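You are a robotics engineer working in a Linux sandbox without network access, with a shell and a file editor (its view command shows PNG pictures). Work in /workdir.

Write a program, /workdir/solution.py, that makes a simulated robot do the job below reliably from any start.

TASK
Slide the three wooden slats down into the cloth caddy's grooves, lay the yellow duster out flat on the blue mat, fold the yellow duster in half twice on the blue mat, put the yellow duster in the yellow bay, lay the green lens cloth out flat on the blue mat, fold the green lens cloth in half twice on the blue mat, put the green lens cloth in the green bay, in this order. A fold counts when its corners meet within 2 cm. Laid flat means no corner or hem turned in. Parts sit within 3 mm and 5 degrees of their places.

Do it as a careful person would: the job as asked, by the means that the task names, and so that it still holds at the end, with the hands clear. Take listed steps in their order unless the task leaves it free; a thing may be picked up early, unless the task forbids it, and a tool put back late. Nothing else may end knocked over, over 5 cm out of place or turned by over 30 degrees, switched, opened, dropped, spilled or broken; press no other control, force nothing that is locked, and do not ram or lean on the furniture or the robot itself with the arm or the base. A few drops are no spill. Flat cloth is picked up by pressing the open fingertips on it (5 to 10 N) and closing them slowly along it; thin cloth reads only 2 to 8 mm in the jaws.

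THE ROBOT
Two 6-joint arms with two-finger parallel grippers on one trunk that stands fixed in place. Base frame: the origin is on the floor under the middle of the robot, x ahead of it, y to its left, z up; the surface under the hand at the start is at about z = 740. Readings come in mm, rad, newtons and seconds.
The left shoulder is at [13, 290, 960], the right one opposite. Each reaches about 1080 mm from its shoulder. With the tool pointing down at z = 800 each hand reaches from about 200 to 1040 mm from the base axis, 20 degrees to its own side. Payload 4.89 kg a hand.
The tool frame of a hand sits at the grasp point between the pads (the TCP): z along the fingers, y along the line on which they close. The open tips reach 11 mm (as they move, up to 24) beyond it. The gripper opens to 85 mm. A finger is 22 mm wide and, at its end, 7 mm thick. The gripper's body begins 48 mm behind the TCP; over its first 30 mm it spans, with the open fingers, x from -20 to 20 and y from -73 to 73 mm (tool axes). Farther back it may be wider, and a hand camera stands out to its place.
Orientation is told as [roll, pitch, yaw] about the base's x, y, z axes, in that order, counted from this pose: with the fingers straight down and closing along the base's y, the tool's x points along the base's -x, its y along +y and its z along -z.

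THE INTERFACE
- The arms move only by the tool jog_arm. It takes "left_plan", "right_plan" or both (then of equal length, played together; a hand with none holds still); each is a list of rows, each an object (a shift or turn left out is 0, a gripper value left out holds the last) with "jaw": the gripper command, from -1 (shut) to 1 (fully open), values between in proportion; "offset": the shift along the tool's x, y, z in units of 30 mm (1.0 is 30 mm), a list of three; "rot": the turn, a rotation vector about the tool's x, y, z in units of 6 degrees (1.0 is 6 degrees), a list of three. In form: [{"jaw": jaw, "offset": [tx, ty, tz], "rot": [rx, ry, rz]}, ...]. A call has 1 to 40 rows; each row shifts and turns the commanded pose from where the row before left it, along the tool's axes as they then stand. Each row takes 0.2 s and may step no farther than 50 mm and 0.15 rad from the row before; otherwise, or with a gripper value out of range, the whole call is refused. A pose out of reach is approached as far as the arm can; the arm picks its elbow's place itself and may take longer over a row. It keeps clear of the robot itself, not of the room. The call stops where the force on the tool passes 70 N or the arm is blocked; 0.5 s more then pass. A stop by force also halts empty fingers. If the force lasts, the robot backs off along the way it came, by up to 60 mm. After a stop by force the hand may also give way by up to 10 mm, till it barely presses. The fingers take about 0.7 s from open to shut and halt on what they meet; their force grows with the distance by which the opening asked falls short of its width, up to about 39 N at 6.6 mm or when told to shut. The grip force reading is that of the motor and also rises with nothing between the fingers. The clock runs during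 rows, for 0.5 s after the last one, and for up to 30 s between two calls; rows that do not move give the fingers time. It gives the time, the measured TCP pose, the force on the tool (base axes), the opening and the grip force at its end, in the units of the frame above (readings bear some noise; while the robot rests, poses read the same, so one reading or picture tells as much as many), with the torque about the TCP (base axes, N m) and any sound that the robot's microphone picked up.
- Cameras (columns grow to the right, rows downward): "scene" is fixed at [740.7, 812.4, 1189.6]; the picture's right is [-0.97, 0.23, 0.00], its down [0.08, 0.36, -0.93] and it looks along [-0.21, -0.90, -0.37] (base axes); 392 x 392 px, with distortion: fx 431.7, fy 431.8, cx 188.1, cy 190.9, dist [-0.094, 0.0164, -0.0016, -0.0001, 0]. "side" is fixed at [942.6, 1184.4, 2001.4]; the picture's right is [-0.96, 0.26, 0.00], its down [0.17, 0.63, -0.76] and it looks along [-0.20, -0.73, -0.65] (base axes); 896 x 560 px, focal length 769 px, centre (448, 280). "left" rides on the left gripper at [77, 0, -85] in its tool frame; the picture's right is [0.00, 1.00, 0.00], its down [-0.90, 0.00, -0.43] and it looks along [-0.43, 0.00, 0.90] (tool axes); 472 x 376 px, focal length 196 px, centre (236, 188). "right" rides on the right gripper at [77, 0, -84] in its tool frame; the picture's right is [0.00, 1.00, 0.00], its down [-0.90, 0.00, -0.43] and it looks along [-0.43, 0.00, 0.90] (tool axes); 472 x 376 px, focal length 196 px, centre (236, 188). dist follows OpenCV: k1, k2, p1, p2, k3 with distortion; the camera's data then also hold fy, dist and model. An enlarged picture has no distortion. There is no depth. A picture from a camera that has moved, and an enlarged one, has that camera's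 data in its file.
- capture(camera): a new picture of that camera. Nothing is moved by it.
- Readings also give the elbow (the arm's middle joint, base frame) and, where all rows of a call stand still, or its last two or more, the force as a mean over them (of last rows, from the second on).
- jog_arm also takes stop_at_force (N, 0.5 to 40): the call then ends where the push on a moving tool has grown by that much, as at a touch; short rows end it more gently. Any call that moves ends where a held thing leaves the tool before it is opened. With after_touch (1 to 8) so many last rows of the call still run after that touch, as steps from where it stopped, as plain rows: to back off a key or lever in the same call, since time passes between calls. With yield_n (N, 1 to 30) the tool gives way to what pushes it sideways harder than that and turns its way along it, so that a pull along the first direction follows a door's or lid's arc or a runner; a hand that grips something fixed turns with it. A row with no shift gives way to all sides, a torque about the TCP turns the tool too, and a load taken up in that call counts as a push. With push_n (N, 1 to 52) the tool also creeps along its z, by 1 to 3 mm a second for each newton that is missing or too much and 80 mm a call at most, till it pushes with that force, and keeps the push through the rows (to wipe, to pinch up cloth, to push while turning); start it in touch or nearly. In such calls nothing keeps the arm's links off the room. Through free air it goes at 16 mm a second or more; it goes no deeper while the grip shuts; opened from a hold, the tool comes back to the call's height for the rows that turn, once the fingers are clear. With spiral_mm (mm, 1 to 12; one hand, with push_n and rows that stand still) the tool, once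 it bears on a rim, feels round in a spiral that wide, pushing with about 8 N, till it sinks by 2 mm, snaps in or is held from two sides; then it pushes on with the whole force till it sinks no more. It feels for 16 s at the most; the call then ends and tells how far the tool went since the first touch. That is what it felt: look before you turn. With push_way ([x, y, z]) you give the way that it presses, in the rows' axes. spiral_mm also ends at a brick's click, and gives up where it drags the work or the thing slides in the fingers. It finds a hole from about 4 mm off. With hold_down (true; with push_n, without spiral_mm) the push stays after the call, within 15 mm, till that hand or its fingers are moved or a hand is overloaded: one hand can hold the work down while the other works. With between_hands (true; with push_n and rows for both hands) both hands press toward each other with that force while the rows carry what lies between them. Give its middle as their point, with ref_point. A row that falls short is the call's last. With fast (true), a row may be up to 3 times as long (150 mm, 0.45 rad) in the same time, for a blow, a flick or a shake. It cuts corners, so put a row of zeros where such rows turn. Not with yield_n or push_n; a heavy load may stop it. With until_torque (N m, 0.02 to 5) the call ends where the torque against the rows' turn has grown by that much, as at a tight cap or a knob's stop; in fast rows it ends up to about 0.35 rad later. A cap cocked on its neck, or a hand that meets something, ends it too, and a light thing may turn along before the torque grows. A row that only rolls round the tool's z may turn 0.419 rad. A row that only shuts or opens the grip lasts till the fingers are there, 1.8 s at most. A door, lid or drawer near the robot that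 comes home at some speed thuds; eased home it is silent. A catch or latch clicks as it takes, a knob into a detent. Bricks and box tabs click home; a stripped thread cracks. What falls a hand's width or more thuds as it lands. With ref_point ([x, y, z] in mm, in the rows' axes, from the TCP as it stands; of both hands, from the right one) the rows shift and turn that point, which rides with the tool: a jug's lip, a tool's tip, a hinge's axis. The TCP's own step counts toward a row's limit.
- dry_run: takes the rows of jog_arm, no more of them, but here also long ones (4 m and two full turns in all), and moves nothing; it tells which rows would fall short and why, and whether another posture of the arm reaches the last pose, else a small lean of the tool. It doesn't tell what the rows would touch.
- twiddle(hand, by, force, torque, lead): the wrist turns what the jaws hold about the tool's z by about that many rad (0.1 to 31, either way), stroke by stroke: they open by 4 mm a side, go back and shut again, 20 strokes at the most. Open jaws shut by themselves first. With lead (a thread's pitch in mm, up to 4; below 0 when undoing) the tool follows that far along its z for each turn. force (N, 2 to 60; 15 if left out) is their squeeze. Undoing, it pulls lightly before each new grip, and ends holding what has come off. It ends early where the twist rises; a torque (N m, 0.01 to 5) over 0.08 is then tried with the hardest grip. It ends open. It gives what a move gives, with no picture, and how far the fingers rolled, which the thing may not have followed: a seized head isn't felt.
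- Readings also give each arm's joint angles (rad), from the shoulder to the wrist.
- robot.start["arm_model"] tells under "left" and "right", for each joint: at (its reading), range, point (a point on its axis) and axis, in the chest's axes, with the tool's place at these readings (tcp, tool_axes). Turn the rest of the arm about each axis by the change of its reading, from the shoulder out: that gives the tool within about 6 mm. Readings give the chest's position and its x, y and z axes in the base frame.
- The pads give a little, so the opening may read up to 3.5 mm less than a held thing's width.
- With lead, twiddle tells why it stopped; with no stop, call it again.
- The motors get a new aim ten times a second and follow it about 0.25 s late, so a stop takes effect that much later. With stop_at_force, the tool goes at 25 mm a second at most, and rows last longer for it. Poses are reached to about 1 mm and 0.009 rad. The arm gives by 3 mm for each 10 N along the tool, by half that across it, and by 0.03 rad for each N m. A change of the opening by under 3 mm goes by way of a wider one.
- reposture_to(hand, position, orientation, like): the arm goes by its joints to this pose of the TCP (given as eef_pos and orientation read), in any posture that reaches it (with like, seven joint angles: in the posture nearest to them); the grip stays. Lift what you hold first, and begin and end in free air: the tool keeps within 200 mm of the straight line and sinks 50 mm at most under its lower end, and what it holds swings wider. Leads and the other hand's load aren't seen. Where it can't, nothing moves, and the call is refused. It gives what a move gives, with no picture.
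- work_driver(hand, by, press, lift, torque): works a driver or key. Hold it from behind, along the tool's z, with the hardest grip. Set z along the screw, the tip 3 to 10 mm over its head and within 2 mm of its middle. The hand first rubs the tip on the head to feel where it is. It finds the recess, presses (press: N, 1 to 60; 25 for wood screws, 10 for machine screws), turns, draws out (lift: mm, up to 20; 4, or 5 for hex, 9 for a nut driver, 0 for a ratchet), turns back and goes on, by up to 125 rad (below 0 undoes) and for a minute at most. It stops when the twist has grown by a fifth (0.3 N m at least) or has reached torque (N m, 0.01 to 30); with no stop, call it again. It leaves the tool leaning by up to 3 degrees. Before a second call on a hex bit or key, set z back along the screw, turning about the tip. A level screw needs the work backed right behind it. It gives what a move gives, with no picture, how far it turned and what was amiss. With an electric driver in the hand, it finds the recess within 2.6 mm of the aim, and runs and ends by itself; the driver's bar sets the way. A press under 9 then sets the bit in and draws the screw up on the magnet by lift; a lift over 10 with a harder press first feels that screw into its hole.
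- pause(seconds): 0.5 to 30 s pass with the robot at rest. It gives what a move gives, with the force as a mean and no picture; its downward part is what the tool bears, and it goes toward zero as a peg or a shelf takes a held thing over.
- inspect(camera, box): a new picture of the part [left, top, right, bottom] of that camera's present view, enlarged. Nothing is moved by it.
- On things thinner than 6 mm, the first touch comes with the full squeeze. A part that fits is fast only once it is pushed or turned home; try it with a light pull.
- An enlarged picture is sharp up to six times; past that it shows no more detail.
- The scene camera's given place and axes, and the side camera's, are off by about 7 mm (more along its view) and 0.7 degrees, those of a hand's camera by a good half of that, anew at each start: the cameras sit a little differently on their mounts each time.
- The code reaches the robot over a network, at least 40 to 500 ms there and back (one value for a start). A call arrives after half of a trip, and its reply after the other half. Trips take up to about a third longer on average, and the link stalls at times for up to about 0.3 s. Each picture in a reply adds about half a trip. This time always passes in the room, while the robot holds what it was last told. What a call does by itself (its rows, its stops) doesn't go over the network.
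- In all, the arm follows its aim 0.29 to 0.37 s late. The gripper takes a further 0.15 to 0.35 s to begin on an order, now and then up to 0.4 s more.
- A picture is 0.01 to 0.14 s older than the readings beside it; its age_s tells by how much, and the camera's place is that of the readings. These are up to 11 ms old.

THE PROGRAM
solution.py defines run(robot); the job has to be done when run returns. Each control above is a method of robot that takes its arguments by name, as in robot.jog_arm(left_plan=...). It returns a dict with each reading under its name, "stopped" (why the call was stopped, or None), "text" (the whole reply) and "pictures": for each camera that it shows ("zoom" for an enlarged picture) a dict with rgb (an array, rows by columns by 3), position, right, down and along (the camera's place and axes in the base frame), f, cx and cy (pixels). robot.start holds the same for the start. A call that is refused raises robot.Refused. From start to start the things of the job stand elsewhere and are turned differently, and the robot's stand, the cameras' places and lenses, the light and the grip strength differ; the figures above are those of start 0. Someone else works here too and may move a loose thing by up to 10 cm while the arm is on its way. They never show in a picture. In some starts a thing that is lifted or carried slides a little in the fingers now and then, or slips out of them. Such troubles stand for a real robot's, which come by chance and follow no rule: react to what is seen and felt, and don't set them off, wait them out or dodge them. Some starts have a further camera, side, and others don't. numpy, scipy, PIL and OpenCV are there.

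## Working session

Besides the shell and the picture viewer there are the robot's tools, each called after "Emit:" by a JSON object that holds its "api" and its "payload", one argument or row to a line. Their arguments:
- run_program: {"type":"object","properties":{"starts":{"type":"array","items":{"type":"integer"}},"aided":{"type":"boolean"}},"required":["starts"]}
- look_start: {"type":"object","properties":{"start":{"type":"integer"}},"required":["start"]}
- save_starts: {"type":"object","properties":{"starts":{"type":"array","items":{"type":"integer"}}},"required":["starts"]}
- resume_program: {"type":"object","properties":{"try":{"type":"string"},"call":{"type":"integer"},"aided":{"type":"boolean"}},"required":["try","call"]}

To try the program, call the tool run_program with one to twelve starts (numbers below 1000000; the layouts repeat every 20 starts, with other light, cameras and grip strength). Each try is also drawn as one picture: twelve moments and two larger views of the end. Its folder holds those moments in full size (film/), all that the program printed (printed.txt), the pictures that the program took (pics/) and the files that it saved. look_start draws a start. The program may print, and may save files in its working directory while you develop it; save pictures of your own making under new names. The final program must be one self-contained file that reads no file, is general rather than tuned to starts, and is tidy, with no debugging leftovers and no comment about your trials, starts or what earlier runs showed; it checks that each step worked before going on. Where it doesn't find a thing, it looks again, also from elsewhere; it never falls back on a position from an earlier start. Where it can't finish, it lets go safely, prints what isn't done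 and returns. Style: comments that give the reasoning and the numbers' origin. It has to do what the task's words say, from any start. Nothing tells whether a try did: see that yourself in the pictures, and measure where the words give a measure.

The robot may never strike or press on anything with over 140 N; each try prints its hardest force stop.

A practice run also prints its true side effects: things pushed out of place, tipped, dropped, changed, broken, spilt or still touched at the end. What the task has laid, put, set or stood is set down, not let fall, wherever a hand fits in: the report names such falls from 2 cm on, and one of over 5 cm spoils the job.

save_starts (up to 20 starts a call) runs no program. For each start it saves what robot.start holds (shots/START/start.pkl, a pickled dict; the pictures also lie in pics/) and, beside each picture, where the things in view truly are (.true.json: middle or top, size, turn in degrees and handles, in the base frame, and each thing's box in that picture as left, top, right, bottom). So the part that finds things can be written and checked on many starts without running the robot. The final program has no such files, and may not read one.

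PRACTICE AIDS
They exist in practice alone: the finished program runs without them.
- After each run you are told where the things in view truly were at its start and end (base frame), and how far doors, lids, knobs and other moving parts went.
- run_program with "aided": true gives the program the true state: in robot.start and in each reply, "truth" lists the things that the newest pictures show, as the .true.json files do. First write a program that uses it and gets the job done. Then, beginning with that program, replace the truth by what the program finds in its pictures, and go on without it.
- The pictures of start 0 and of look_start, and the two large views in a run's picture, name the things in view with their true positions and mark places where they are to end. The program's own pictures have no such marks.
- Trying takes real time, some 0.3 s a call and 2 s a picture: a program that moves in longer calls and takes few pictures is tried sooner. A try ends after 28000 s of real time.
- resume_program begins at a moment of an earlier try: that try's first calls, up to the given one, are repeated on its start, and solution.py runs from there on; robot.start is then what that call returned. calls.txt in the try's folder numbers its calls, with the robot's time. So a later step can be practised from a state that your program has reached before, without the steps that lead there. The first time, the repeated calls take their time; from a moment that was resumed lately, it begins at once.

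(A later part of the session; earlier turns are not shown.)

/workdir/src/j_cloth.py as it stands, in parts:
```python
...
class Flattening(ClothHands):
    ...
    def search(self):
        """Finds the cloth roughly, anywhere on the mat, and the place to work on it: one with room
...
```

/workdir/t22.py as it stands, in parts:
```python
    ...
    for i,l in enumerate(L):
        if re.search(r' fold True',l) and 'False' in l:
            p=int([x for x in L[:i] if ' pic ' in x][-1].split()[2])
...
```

View /workdir/v/m.png

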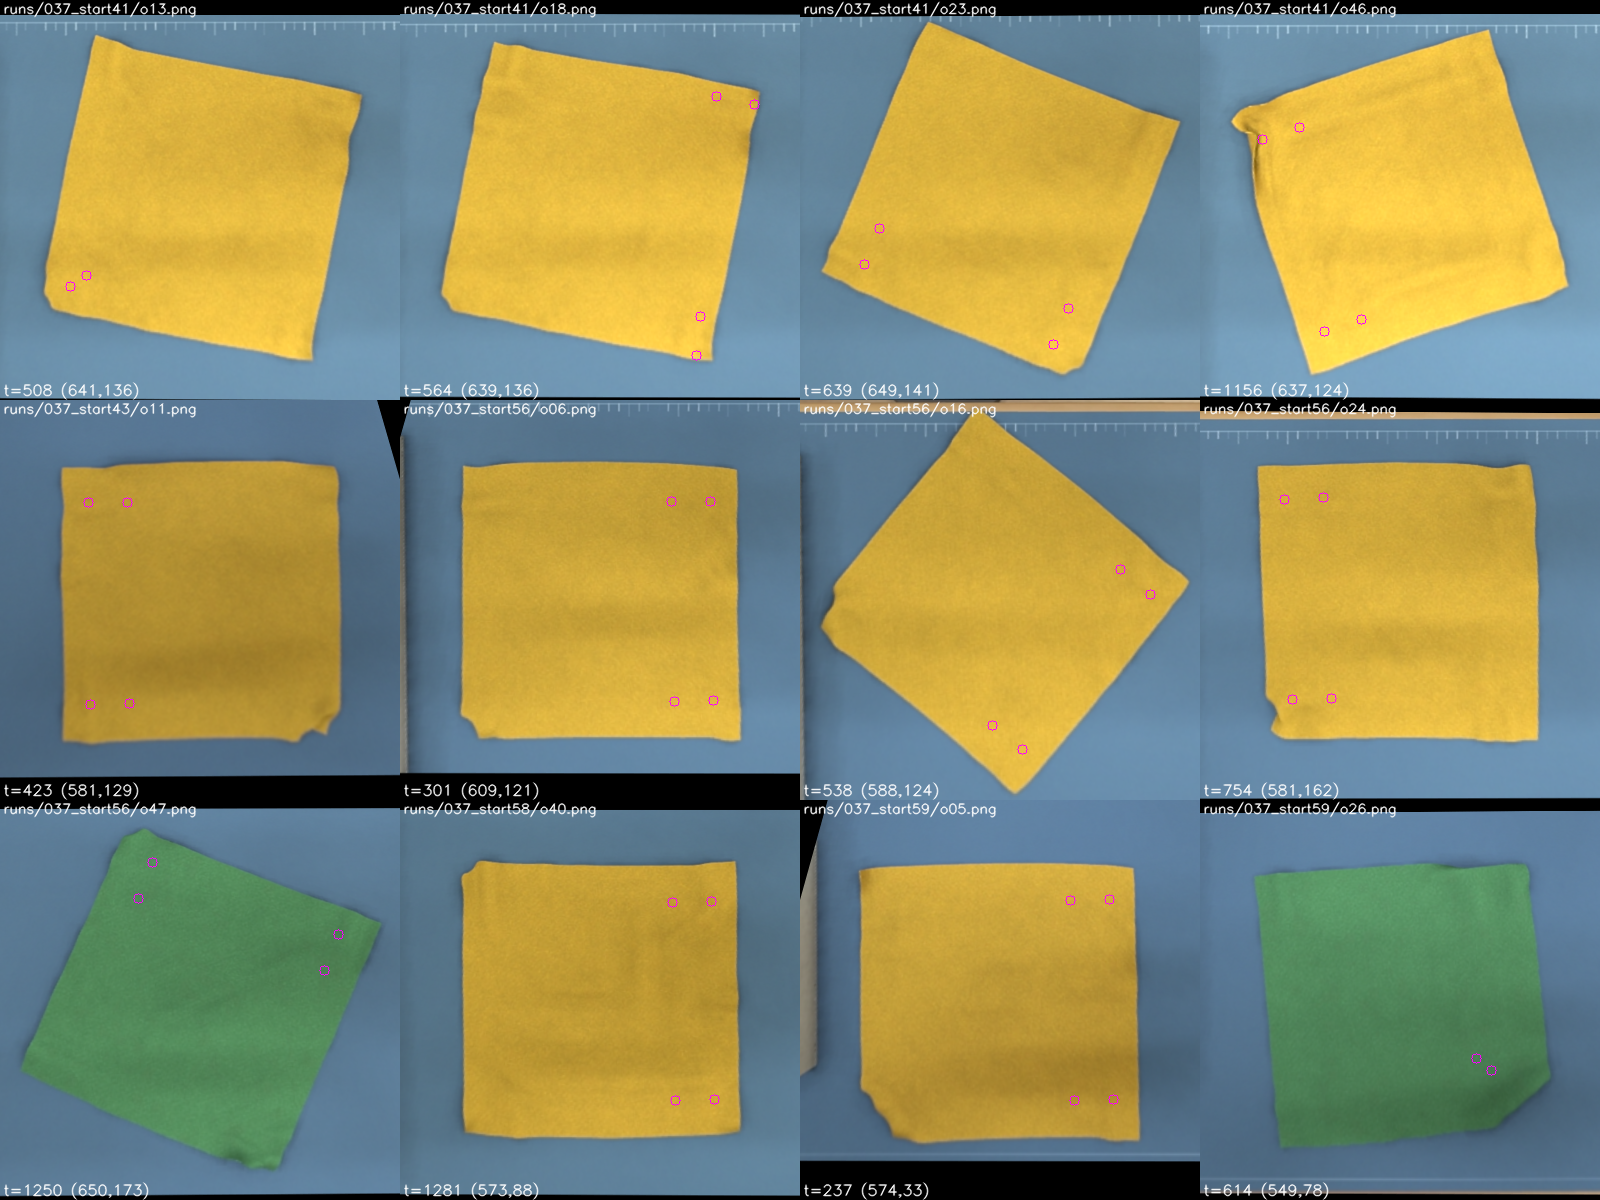

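```bash
cd /workdir; ls src/old; grep -h -A3 "    def " src_v[1-5]/[hijk]_*.py src/old/*.py 2>/dev/null | grep "def \|\"\"\"" | sort | uniq | grep -i "def " | awk '{print $2}' | cut -d'(' -f1 | sort -u | tr '\n' ' '; echo; grep -n -i "rub\|roll_out\|unroll\|tuck" -r src_v[1-5] src/old --include=*.py | cut -c1-220 | head -30
```

```text
exp1.py
exp10.py
exp10r.py
exp11.py
exp12.py
exp13.py
exp14.py
exp2.py
exp3.py
exp4.py
exp5.py
exp6.py
exp7.py
exp8.py
exp9.py
__init__ above at_height bay_points bend brush_corner but carry_to_bay choices choose_spot clear_of_caddy corner_nips crease_nips draw_apart draw_taut ends fetch_from_bay find_corners fingertips fold fold_plans fold_twice go hang_and_lay has_room hem_middle hem_nip hem_toward holding holds_for hover is_flat jaw_rows lay_by_last_hem lay_flat lay_path left_lying let_go lies_in_bay line look lower_layer_came mix nips_at offer open_out open_poses pinch point pose poses possible press pull ramp reach rehang risk run search smooth_out smooth_run snap spread_once squared stow stow_plans stretch take tip_out toward turn_over unevenness withdraw work_jaws 
```

```bash
cd /workdir; for d in runs/03[3-7]*; do grep '^#' $d/log.txt | grep -B2 -A3 "tip out" | grep "outline\|tip out\|TRUE" | tr '\n' ' ' | sed 's/#t=/\n/g' | awk -v d=${d:5} 'NF{print d, $0}' ; done | grep -c "tip out"; python3 - <<'E'
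import glob,re,numpy as np
rows=[]
for d in sorted(glob.glob('/workdir/runs/03[3-7]*')):
    L=[l.strip() for l in open(d+'/log.txt') if l.startswith('#')]
    for i,l in enumerate(L):
        if 'tip out' in l:
            w=l.split(); k=int(w[3]); gap=int(w[4]); un=float(w[5])
            prev=[x for x in L[:i] if ' outline ' in x][-1]
            nx=[x for x in L[i:] if ' outline ' in x]
            if not nx: continue
            g=lambda s:np.array(re.findall(r'\[(.*?)\]',s)[1].split(),float)
            a,b=g(prev),g(nx[0])
            ok=(b>8).sum()<(a>8).sum()
            rows.append((d[-11:],prev.split()[2],gap,un,ok))
for side in('up','down'):
  for lo,hi in((0,1.5),(1.5,2.5),(2.5,4),(4,99)):
    r=[x for x in rows if x[1]==side and lo<=x[3]<hi]
    print(side,lo,hi,len(r),sum(x[4] for x in r))
E
```

```text
187
up 0 1.5 60 25
up 1.5 2.5 15 6
up 2.5 4 12 7
up 4 99 32 16
down 0 1.5 12 5
down 1.5 2.5 13 9
down 2.5 4 12 10
down 4 99 28 17
```

```bash
cd /workdir; grep -l "brush_corner\|def rehang" -r src_v* src/old; grep -h -A22 "def brush_corner" -r src_v[1-5] | head -60; grep -h -A25 "def rehang" -r src_v[1-5] | head -30; R=runs/037_start; ls ${R}41/*skim* ${R}43/*skim* ${R}56/*skim* ${R}59/*skim* | tr '\n' ' '
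```

```text
src_v4/j_cloth.py
src_v5/k_fold.py
    def brush_corner(self, outline, quad, k):
        """One hand holds the cloth down while a fingertip of the other strokes out over corner k. A flap
        that lies on top ends twice as far in as its fold. False if out of reach."""
        arms, inward = self.arms, unit(quad.middle - quad.corners[k])
        stroke = 2 * quad.corner_gaps[k] + 30
        brush, weight = (Nip(quad.corners[k] + depth * inward, left_of(inward), gap=0.0) for depth in (stroke, stroke + 130))
        nips, hold = next(self.holds_for([brush, weight]), (None, None))
        hand = next((h for h in nips or () if nips[h] is brush), None)
        end = hand and hold.pose(hand).moved(at(-(stroke + 5) * inward, 0))
        note("brush", k, hand)  #dev
        if end is None or not arms.can(hand, end) or self.site.caddy.distance(end.p) < 25:
            return False
        if self.reach(outline, nips, hold):
            self.press(2)
            arms.play({other(hand): [arms.aim[other(hand)]] * 3}, push_n=FIRM_N, hold_down=True)
            arms.move({hand: end.at_height(arms.aim[hand].p[2])}, speed=40, push_n=1.5)
            self.withdraw()
        return True

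    def lay_flat(self):
        """Works on the cloth till it shows four full sides and four sharp corners. Returns that look."""
        last, pulls, brushed, stalls, best, corner_turns = None, 0, [], 0, 0.0, 0
        for look in itertools.count():
    def rehang(self, outline, quad):
        """Hung up by its crease again, a cloth that is folded once falls straight."""
        k = quad.hem_toward(self.ahead)
        if quad.sides[k] < 200:
            return False
        nips = [Nip(tip + 24 * along + 26 * quad.inward[k], quad.inward[k], gap=34.0, force=FIRM_N) for tip, along in quad.ends(k)]
        drop = CLOTH_SIDE / 2 - 18
        for nips, hold in itertools.islice(self.holds_for(nips), 5):
            forward = -np.sign(quad.inward[k] @ way(hold.angle))
            for angle in (-0.7, -0.45, 0.7, 0.0):
                ahead = forward * way(angle)
                down = slope(hold.but(angle=angle), self.spot + ahead * (CLOTH_SIDE / 4 - 8), ahead, drop, CREASE_PITCH)
                path = [hold.at_height(drop + 30)] + down
                if self.possible(between([hold] + path, 2)):
                    note("rehang", hold.angle, angle, forward)  #dev
                    if not self.take(outline, nips, hold, path):
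                        return True
                    self.go(path[:2], speed=110)
                    self.stretch(CLOTH_SIDE)
                    self.go([step.but(span=self.hold.span) for step in path[2:]], speed=100)
                    self.near, self.ahead = self.spot, ahead
                    self.arms.jaws(dict.fromkeys(nips, 14.0))
                    self.go([self.hold.at_height(20), self.hold.at_height(60).but(pitch=0.0)], speed=70)
                    return True
        return False

runs/037_start41/o07_skim.png runs/037_start41/o14_skim.png runs/037_start41/o17_skim.png runs/037_start41/o20_skim.png runs/037_start41/o22_skim.png runs/037_start41/o26_skim.png runs/037_start41/o29_skim.png runs/037_start41/o34_skim.png runs/037_start41/o41_skim.png runs/037_start41/o45_skim.png runs/037_start41/o49_skim.png runs/037_start41/o52_skim.png runs/037_start41/o57_skim.png runs/037_start43/o08_skim.png runs/037_start43/o10_skim.png runs/037_start43/o13_skim.png runs/037_start43/o34_skim.png runs/037_start43/o37_skim.png runs/037_start43/o48_skim.png runs/037_start43/o50_skim.png runs/037_start43/o53_skim.png runs/037_start56/o05_skim.png runs/037_start56/o08_skim.png runs/037_start56/o11_skim.png runs/037_start56/o15_skim.png runs/037_start56/o18_skim.png runs/037_start56/o39_skim.png runs/037_start56/o41_skim.png runs/037_start56/o44_skim.png runs/037_start56/o46_skim.png runs/037_start56/o49_skim.png runs/037_start59/o04_skim.png runs/037_start59/o07_skim.png runs/037_start59/o25_skim.png runs/037_start59/o27_skim.png runs/037_start59/o30_skim.png runs/037_start59/o54_skim.png runs/037_start59/o56_skim.png runs/037_start59/o61_skim.png 
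```

```bash
cd /workdir; cat > tips.py <<'E'
import glob,re,numpy as np,sys
rows=[]
for d in sorted(glob.glob('/workdir/runs/%s*'%sys.argv[1])):
    L=[l.strip() for l in open(d+'/log.txt') if l.startswith('#')]
    for i,l in enumerate(L):
        if 'tip out' in l:
            w=l.split(); k=int(w[3]); gap=int(w[4]); un=float(w[5])
            prev=[x for x in L[:i] if ' outline ' in x][-1]
            pp=[x for x in L[:i] if ' pic ' in x][-1]; np_=[x for x in L[i:] if ' pic ' in x]
            nx=[x for x in L[i:] if ' outline ' in x]
            if not nx: continue
            g=lambda s:np.array(re.findall(r'\[(.*?)\]',s)[1].split(),float)
            a,b=g(prev),g(nx[0])
            ok=(b>8).sum()<(a>8).sum()
            t=lambda s:' '.join(re.findall(r'\[(.*?)\]',s)[0].split()[-2:])+' z'+re.findall(r'\[(.*?)\]',s)[1] if 'TRUE' in s else ''
            rows.append((un,d[-12:].lstrip('/'),pp.split()[2],prev.split()[2],gap,ok,t(pp),t(np_[0])))
for r in sorted(rows): print(*r)
E
python3 tips.py '03[4-7]' | head -90
```

```text
0.5 035_start194 7 up 12 True 379 389 z2 1 1 1 379 389 z2 1 1 1
0.6 034_start172 3 down 8 True 331 341 z13  1  4  1 332 341 z13  1  4  1
0.6 034_start176 3 up 34 False 353 390 z1 1 9 2 354 391 z1 1 9 2
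0.6 034_start177 3 up 9 False 376 386 z1 1 1 1 378 386 z1 1 1 1
0.6 037_start41 13 up 13 False 369 386 z 1  1 11 10 371 386 z 1  1 11 10
0.6 037_start56 40 down 13 False 312 354 z11  1  2  6 316 355 z11  1  2  6
0.7 034_start174 21 up 10 False 373 384 z5 1 1 1 374 384 z5 1 1 1
0.7 034_start179 24 up 10 False 375 390 z4 1 1 4 378 388 z2 1 2 2
0.7 034_start179 4 up 14 False 331 373 z12  1  2  1 331 376 z12  1  2  1
0.7 035_start187 3 up 26 False 356 390 z1 1 1 1 358 390 z1 1 1 1
0.7 036_start30 2 up 8 False 355 381 z 1  8 16  1 355 381 z 1  8 16  1
0.7 037_start41 16 up 10 False 370 381 z 1  1 11 10 370 382 z 1  1 11 10
0.7 037_start41 25 up 12 True 365 386 z2 1 1 1 378 386 z2 1 1 5
0.7 037_start50 25 up 19 False 355 374 z1 1 2 3 360 374 z1 1 6 3
0.7 037_start56 10 up 15 True 375 387 z4 6 1 1 383 389 z3 7 1 2
0.7 037_start56 4 up 17 False 368 387 z1 4 3 2 371 389 z1 3 4 1
0.8 034_start172 33 up 11 False 357 387 z1 4 5 8 372 387 z1 4 6 8
0.8 034_start173 26 up 11 True 365 375 z14  1  1  6 365 385 z1 1 1 6
0.8 034_start176 21 down 17 False 331 353 z12  1  1  1 335 355 z11  1  1  7
0.8 034_start178 20 up 13 False 373 382 z1 2 1 1 377 381 z1 2 1 1
0.8 034_start179 38 up 9 True 378 386 z1 4 1 1 381 386 z1 4 1 1
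0.8 034_start180 44 up 21 False 354 387 z6 2 1 2 357 387 z1 2 1 2
0.8 034_start182 47 down 11 True 332 348 z10  6  1  4 334 348 z10  6  1  4
0.8 034_start182 52 up 12 False 365 384 z3 3 2 2 367 384 z3 3 3 2
0.8 035_start195 11 up 20 False 346 382 z1 9 1 3 349 383 z1 9 1 5
0.8 037_start41 21 up 11 False 375 388 z4 1 1 4 373 388 z4 1 1 4
0.9 034_start172 26 up 10 True 370 380 z 8  1  3 11 381 383 z8 1 4 1
0.9 034_start173 40 up 9 True 367 376 z1 2 1 9 367 380 z1 2 1 9
0.9 034_start175 24 up 10 True 375 378 z3 1 1 1 378 378 z3 1 1 1
0.9 034_start176 27 up 23 False 360 376 z15  1  1 12 363 379 z15  1  4 12
0.9 034_start176 8 down 20 False 329 338 z 1  4  3 12 331 352 z4 3 7 7
0.9 034_start182 50 up 12 False 362 384 z8 3 2 2 365 384 z3 3 2 2
0.9 035_start186 15 up 14 False 365 389 z1 5 1 6 366 389 z1 5 1 6
0.9 035_start187 23 up 34 False 345 381 z1 1 8 5 340 382 z10  1  8  5
0.9 035_start188 21 up 12 True 371 381 z1 3 1 7 378 381 z1 3 8 7
0.9 037_start53 4 up 12 True 368 376 z1 1 1 1 372 375 z 1  1 13  1
0.9 037_start56 14 up 11 False 372 386 z 3 12  1  1 370 388 z2 1 1 1
0.9 037_start56 45 up 8 False 365 388 z1 1 2 5 366 388 z1 1 2 5
0.9 037_start59 24 up 9 False 353 369 z1 1 5 1 353 371 z1 1 5 1
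0.9 037_start59 53 down 9 False 324 332 z 3 10  3  7 324 336 z 3 10  3  9
1.0 034_start181 14 up 9 True 377 383 z1 1 2 1 379 383 z1 1 1 1
1.0 035_start187 19 down 32 False 309 339 z 8 12  6  9 314 342 z 6 12 10  7
1.0 035_start191 6 up 12 True 356 385 z1 1 1 2 363 385 z1 1 1 2
1.0 037_start43 7 up 12 False 373 383 z1 1 2 1 373 385 z1 1 2 1
1.0 037_start49 40 up 10 True 374 380 z 1  2 11  7 381 383 z 1  3 10  6
1.0 037_start58 38 up 11 True 363 381 z5 2 2 1 375 381 z5 3 2 1
1.0 037_start59 26 up 33 True 353 371 z1 1 5 1 345 371 z7 1 4 8
1.0 037_start59 3 up 33 False 356 381 z 1 16  1  1 359 382 z 1 16  1  1
1.1 034_start173 23 up 24 False 353 369 z1 1 2 1 365 372 z11  1  2  1
1.1 034_start176 31 up 9 True 370 384 z 2  1 10  4 370 388 z 2  1 10  4
1.1 034_start177 6 down 10 True 325 337 z15  7 10 19 329 338 z15  7 11 19
1.1 034_start181 12 up 9 False 377 383 z1 1 2 1 377 383 z1 1 2 1
1.1 037_start53 6 up 10 True 372 375 z 1  1 13  1 383 385 z1 1 5 5
1.2 034_start176 11 up 20 False 368 390 z3 1 1 7 370 390 z3 1 1 1
1.2 034_start183 10 up 22 False 360 386 z1 1 7 1 361 387 z1 1 2 1
1.2 034_start183 36 up 11 True 376 384 z2 1 1 3 379 384 z2 1 1 3
1.2 035_start194 20 up 9 True 356 378 z7 1 1 1 356 382 z7 1 1 1
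1.2 035_start195 13 up 11 True 349 383 z1 9 1 5 360 383 z 1 12  1  5
1.2 037_start41 56 up 15 True 363 367 z22  2  6  3 367 371 z22  5  6  3
1.2 037_start42 35 up 30 False 354 376 z14  6  2  2 358 375 z14  6  2  2
1.3 034_start175 43 down 15 False 321 337 z1 3 1 2 329 337 z9 3 1 2
1.3 034_start180 18 up 13 False 336 380 z 3  1  1 11 341 380 z 3  1  1 11
1.3 036_start20 6 down 15 True 319 333 z14 18  4  1 329 347 z14  8  1  1
1.3 036_start21 7 up 15 False 376 382 z1 6 1 9 379 382 z1 6 1 9
1.3 036_start26 6 down 22 False 285 320 z19  6 12 10 286 334 z19  4 12 10
1.3 037_start41 44 up 9 True 359 385 z 1 15  4  9 368 386 z 1 15  4  5
1.3 037_start43 36 up 10 True 371 386 z1 1 2 1 380 386 z1 1 2 1
1.3 037_start58 28 up 9 True 366 382 z1 4 7 1 372 382 z10  4  7  1
1.3 037_start58 36 up 9 False 363 381 z5 3 2 1 363 381 z5 2 2 1
1.4 034_start172 24 up 14 True 358 380 z 8  1  3 11 370 380 z 8  1  3 11
1.4 034_start182 11 down 9 True 329 350 z22  1  1  6 335 351 z22  1  1  6
1.4 034_start182 8 up 10 False 370 386 z1 1 7 3 376 389 z1 2 7 4
1.5 034_start175 40 up 17 False 369 380 z1 1 5 1 372 380 z1 1 6 1
1.5 035_start187 25 up 9 True 340 382 z10  1  8  5 344 382 z10  1  8  5
1.5 035_start191 12 up 18 False 364 391 z3 1 7 9 367 392 z 2  1  7 11
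1.5 036_start37 8 up 12 True 365 384 z2 1 6 5 371 382 z3 1 6 5
1.5 037_start50 23 up 9 True 350 374 z1 1 2 3 355 374 z1 1 2 3
1.6 034_start172 36 down 12 True 319 339 z 2 17 11  1 322 339 z10 17 11  1
1.6 034_start174 24 down 10 False 317 338 z14  4 11 20 318 338 z13  4 11 20
1.6 035_start187 28 down 36 False 305 354 z7 6 2 8 329 355 z 7  6 14  8
1.6 037_start56 48 down 11 True 329 342 z10  1  5  1 333 342 z9 1 5 1
1.7 034_start174 50 down 12 True 335 359 z 3 10  4  3 343 359 z 3 10  4 10
1.7 037_start43 9 up 14 False 373 385 z1 1 2 1 375 384 z1 1 2 1
1.7 037_start47 38 down 12 True 325 350 z6 4 1 7 328 350 z 6 11  1  7
1.8 034_start172 21 down 32 False 319 333 z3 1 8 3 324 333 z3 1 8 3
1.8 034_start175 7 up 8 True 378 383 z2 2 1 8 384 384 z2 2 1 7
1.8 034_start179 27 down 10 True 320 341 z 4 10  4  3 324 343 z 5 16  4  3
1.8 037_start47 44 down 17 False 335 338 z 3 10 13  1 335 339 z 1 10 13  1
1.8 037_start53 29 up 9 False 354 391 z 1 12  3  1 356 391 z 1 12  4  1
1.9 034_start179 21 down 17 True 319 353 z 7  1 11 10 327 357 z 7  1 10 10
```

```bash
cd /workdir; cat > ups.py <<'E'
import glob,re,sys,cv2,numpy as np
ims=[]
for d in sorted(glob.glob('runs/%s*'%sys.argv[1])):
    L=[l.strip() for l in open(d+'/log.txt') if l.startswith('#')]
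    P=[]
    for i,l in enumerate(L):
        if ' fold True' in l:
            p=[x for x in L[i+1:i+4] if 'pinched' in x]
            if p: P.append(p[0].split(']',1)[1])
    for f,p in zip(sorted(glob.glob(d+'/o*_up.png'),key=lambda f:int(re.search(r'/o(\d+)',f).group(1))),P):
        im=cv2.imread(f); h,w=im.shape[:2]; im=cv2.resize(im[:,w//5:-w//5],(266,int(266*h/(w*0.6))),interpolation=cv2.INTER_AREA)
        cv2.putText(im,d[-2:]+p,(2,14),0,0.45,(255,255,255),1,cv2.LINE_AA); ims.append((float(re.findall(r'[\d.]+',p)[2]),im))
ims=[i for _,i in sorted(ims,key=lambda x:x[0])]
while len(ims)%7: ims.append(ims[0]*0)
cv2.imwrite('v/m.png',np.vstack([np.hstack(ims[i:i+7]) for i in range(0,len(ims),7)]))
E
python3 ups.py 037; python3 -c "
import cv2;print(cv2.imread('/workdir/v/m.png').shape)"
```

```text
(2471, 1862, 3)
```

View /workdir/v/m.png

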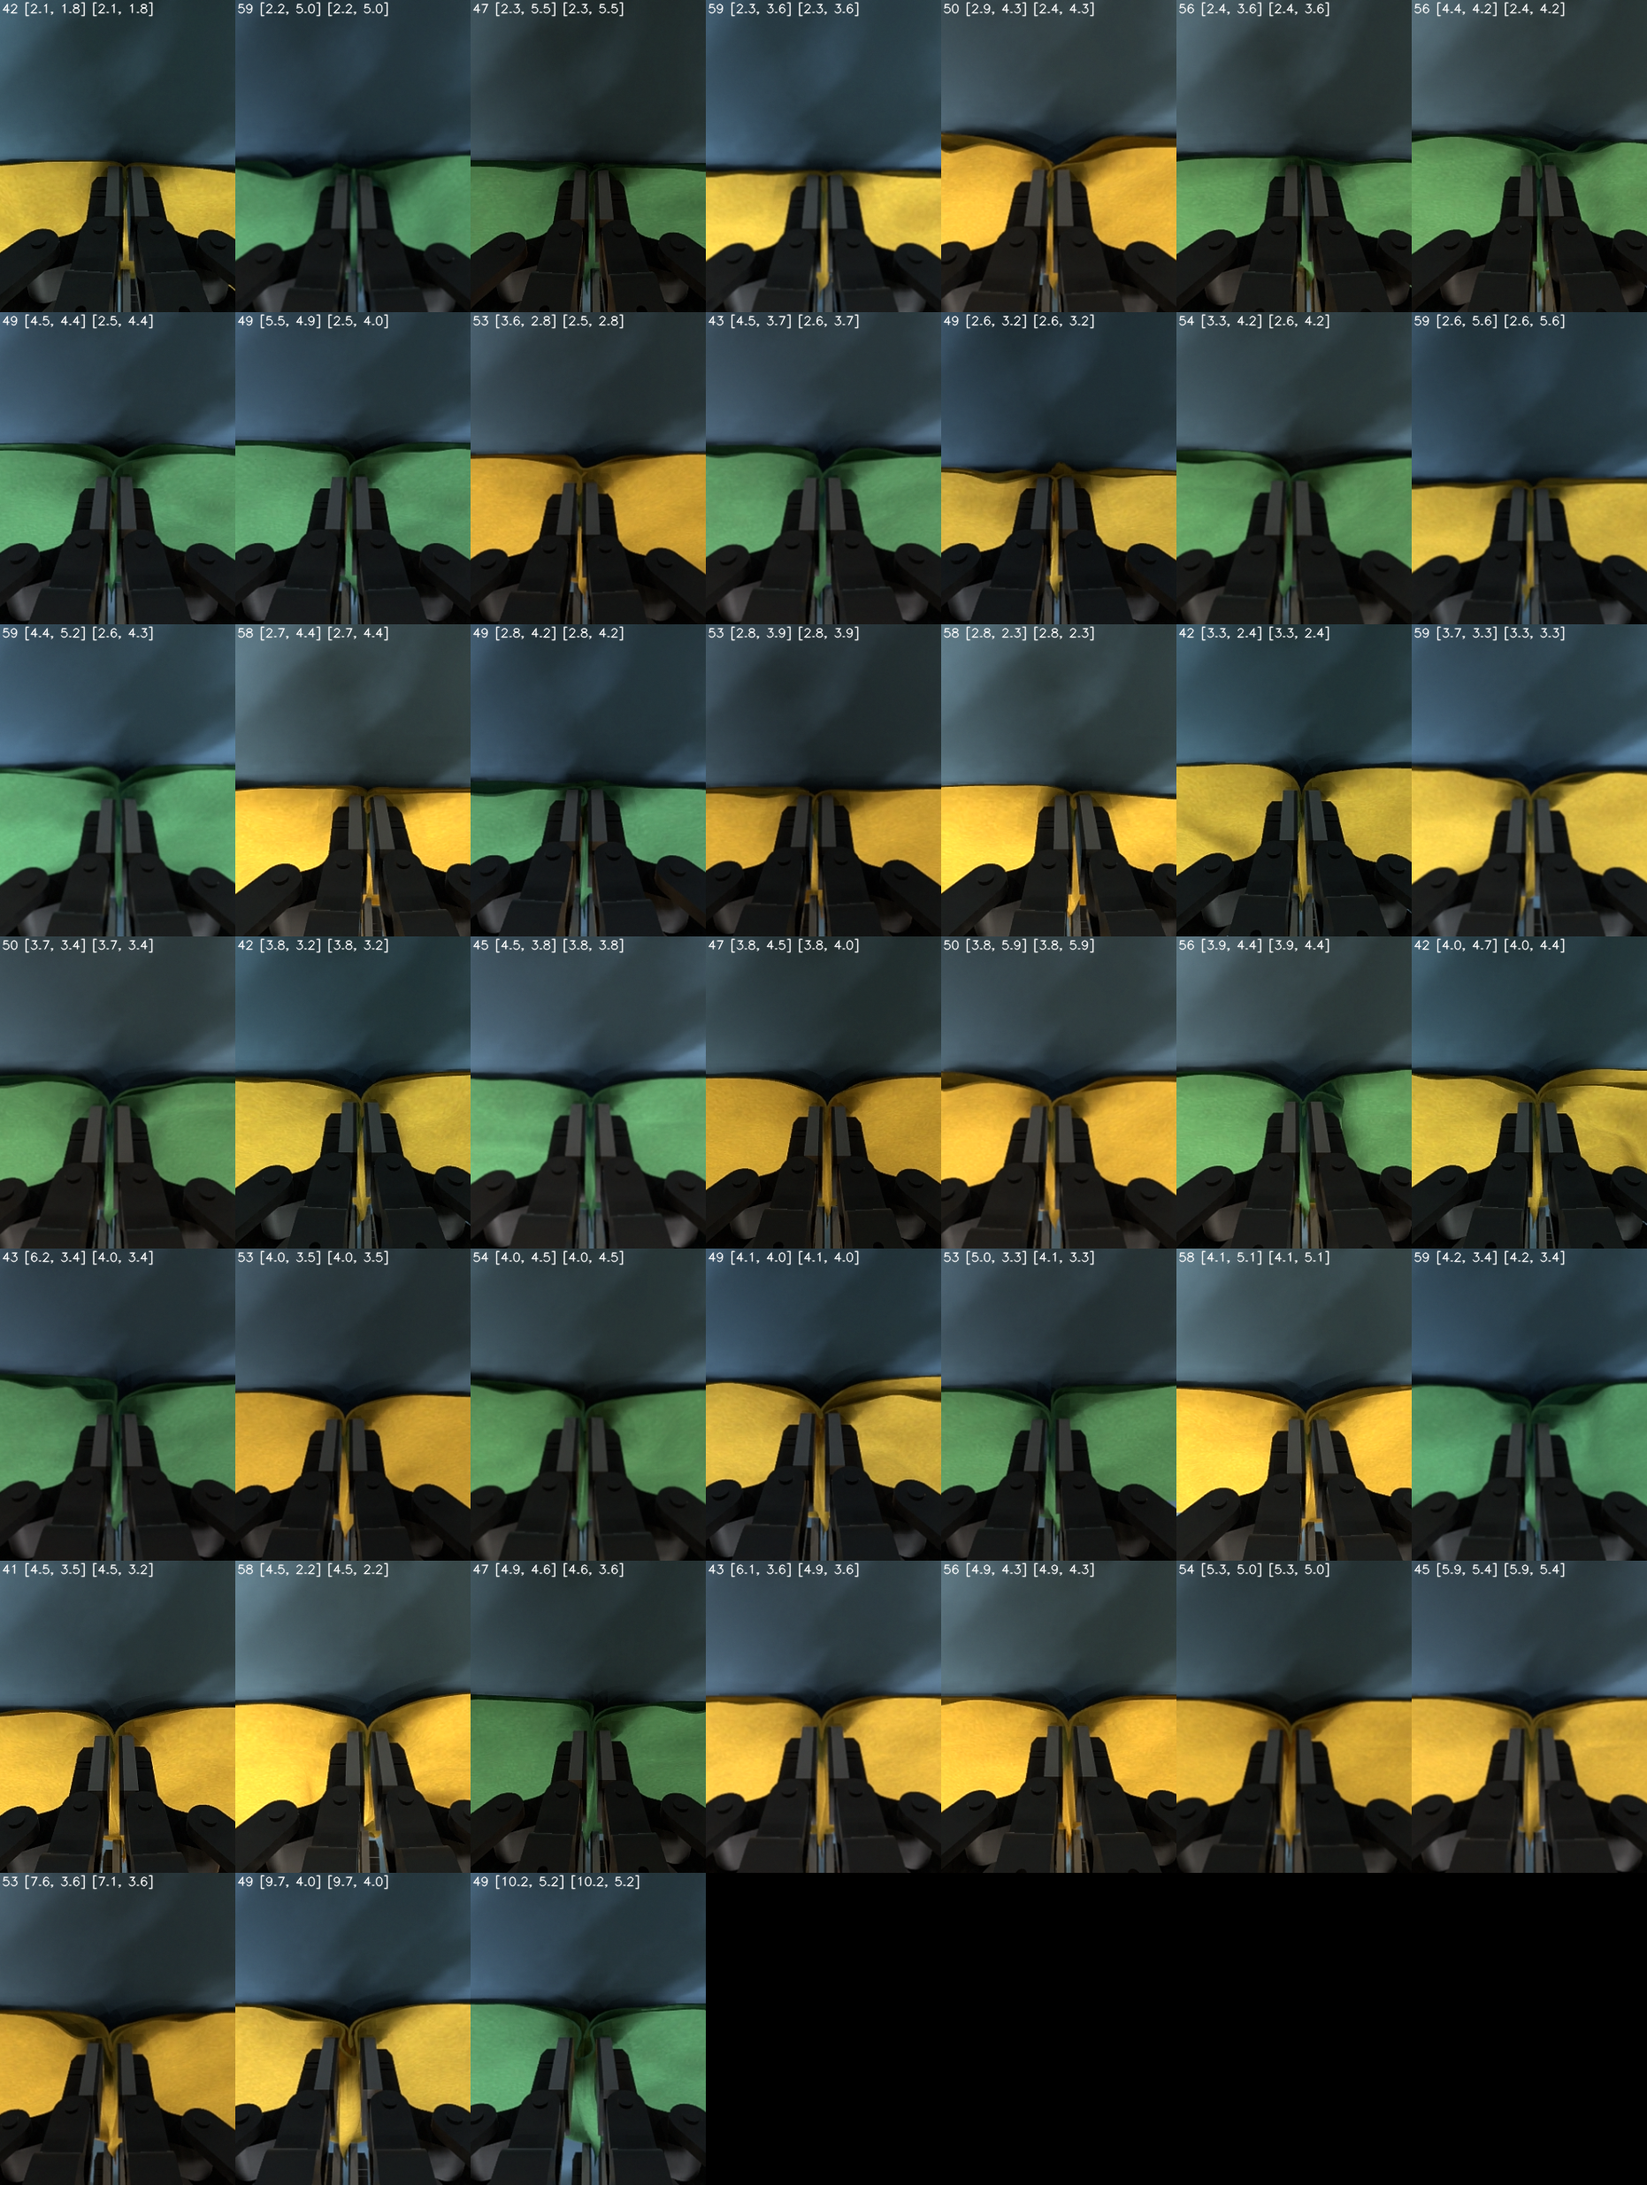

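```bash
cd /workdir; cat > ups2.py <<'E'
import glob,re,sys,cv2,numpy as np
ims=[]
for d in sorted(glob.glob('runs/%s*'%sys.argv[1])):
    L=[l.strip() for l in open(d+'/log.txt') if l.startswith('#')]
    P=[]
    for i,l in enumerate(L):
        if ' fold True' in l:
            p=[x for x in L[i+1:i+4] if 'pinched' in x]
            if p: P.append(p[0].split(']',1)[1])
    for f,p in zip(sorted(glob.glob(d+'/o*_up.png'),key=lambda f:int(re.search(r'/o(\d+)',f).group(1))),P):
        im=cv2.imread(f); h,w=im.shape[:2]; im=im[int(h*.38):int(h*.68),int(w*.3):int(w*.7)]
        im=cv2.resize(im,(400,240),interpolation=cv2.INTER_CUBIC); im=(255*(im/255.)**0.6).astype(np.uint8)
        cv2.putText(im,d[-2:]+p,(2,14),0,0.5,(255,255,255),1,cv2.LINE_AA); ims.append((float(re.findall(r'[\d.]+',p)[2]),im))
ims=[i for v,i in sorted(ims,key=lambda x:x[0]) if float(sys.argv[2])<=v<float(sys.argv[3])]
while len(ims)%4: ims.append(ims[0]*0)
cv2.imwrite('v/m.png',np.vstack([np.hstack(ims[i:i+4]) for i in range(0,len(ims),4)]))
E
python3 ups2.py 037 0 3.0
```

```text
(no output)
```

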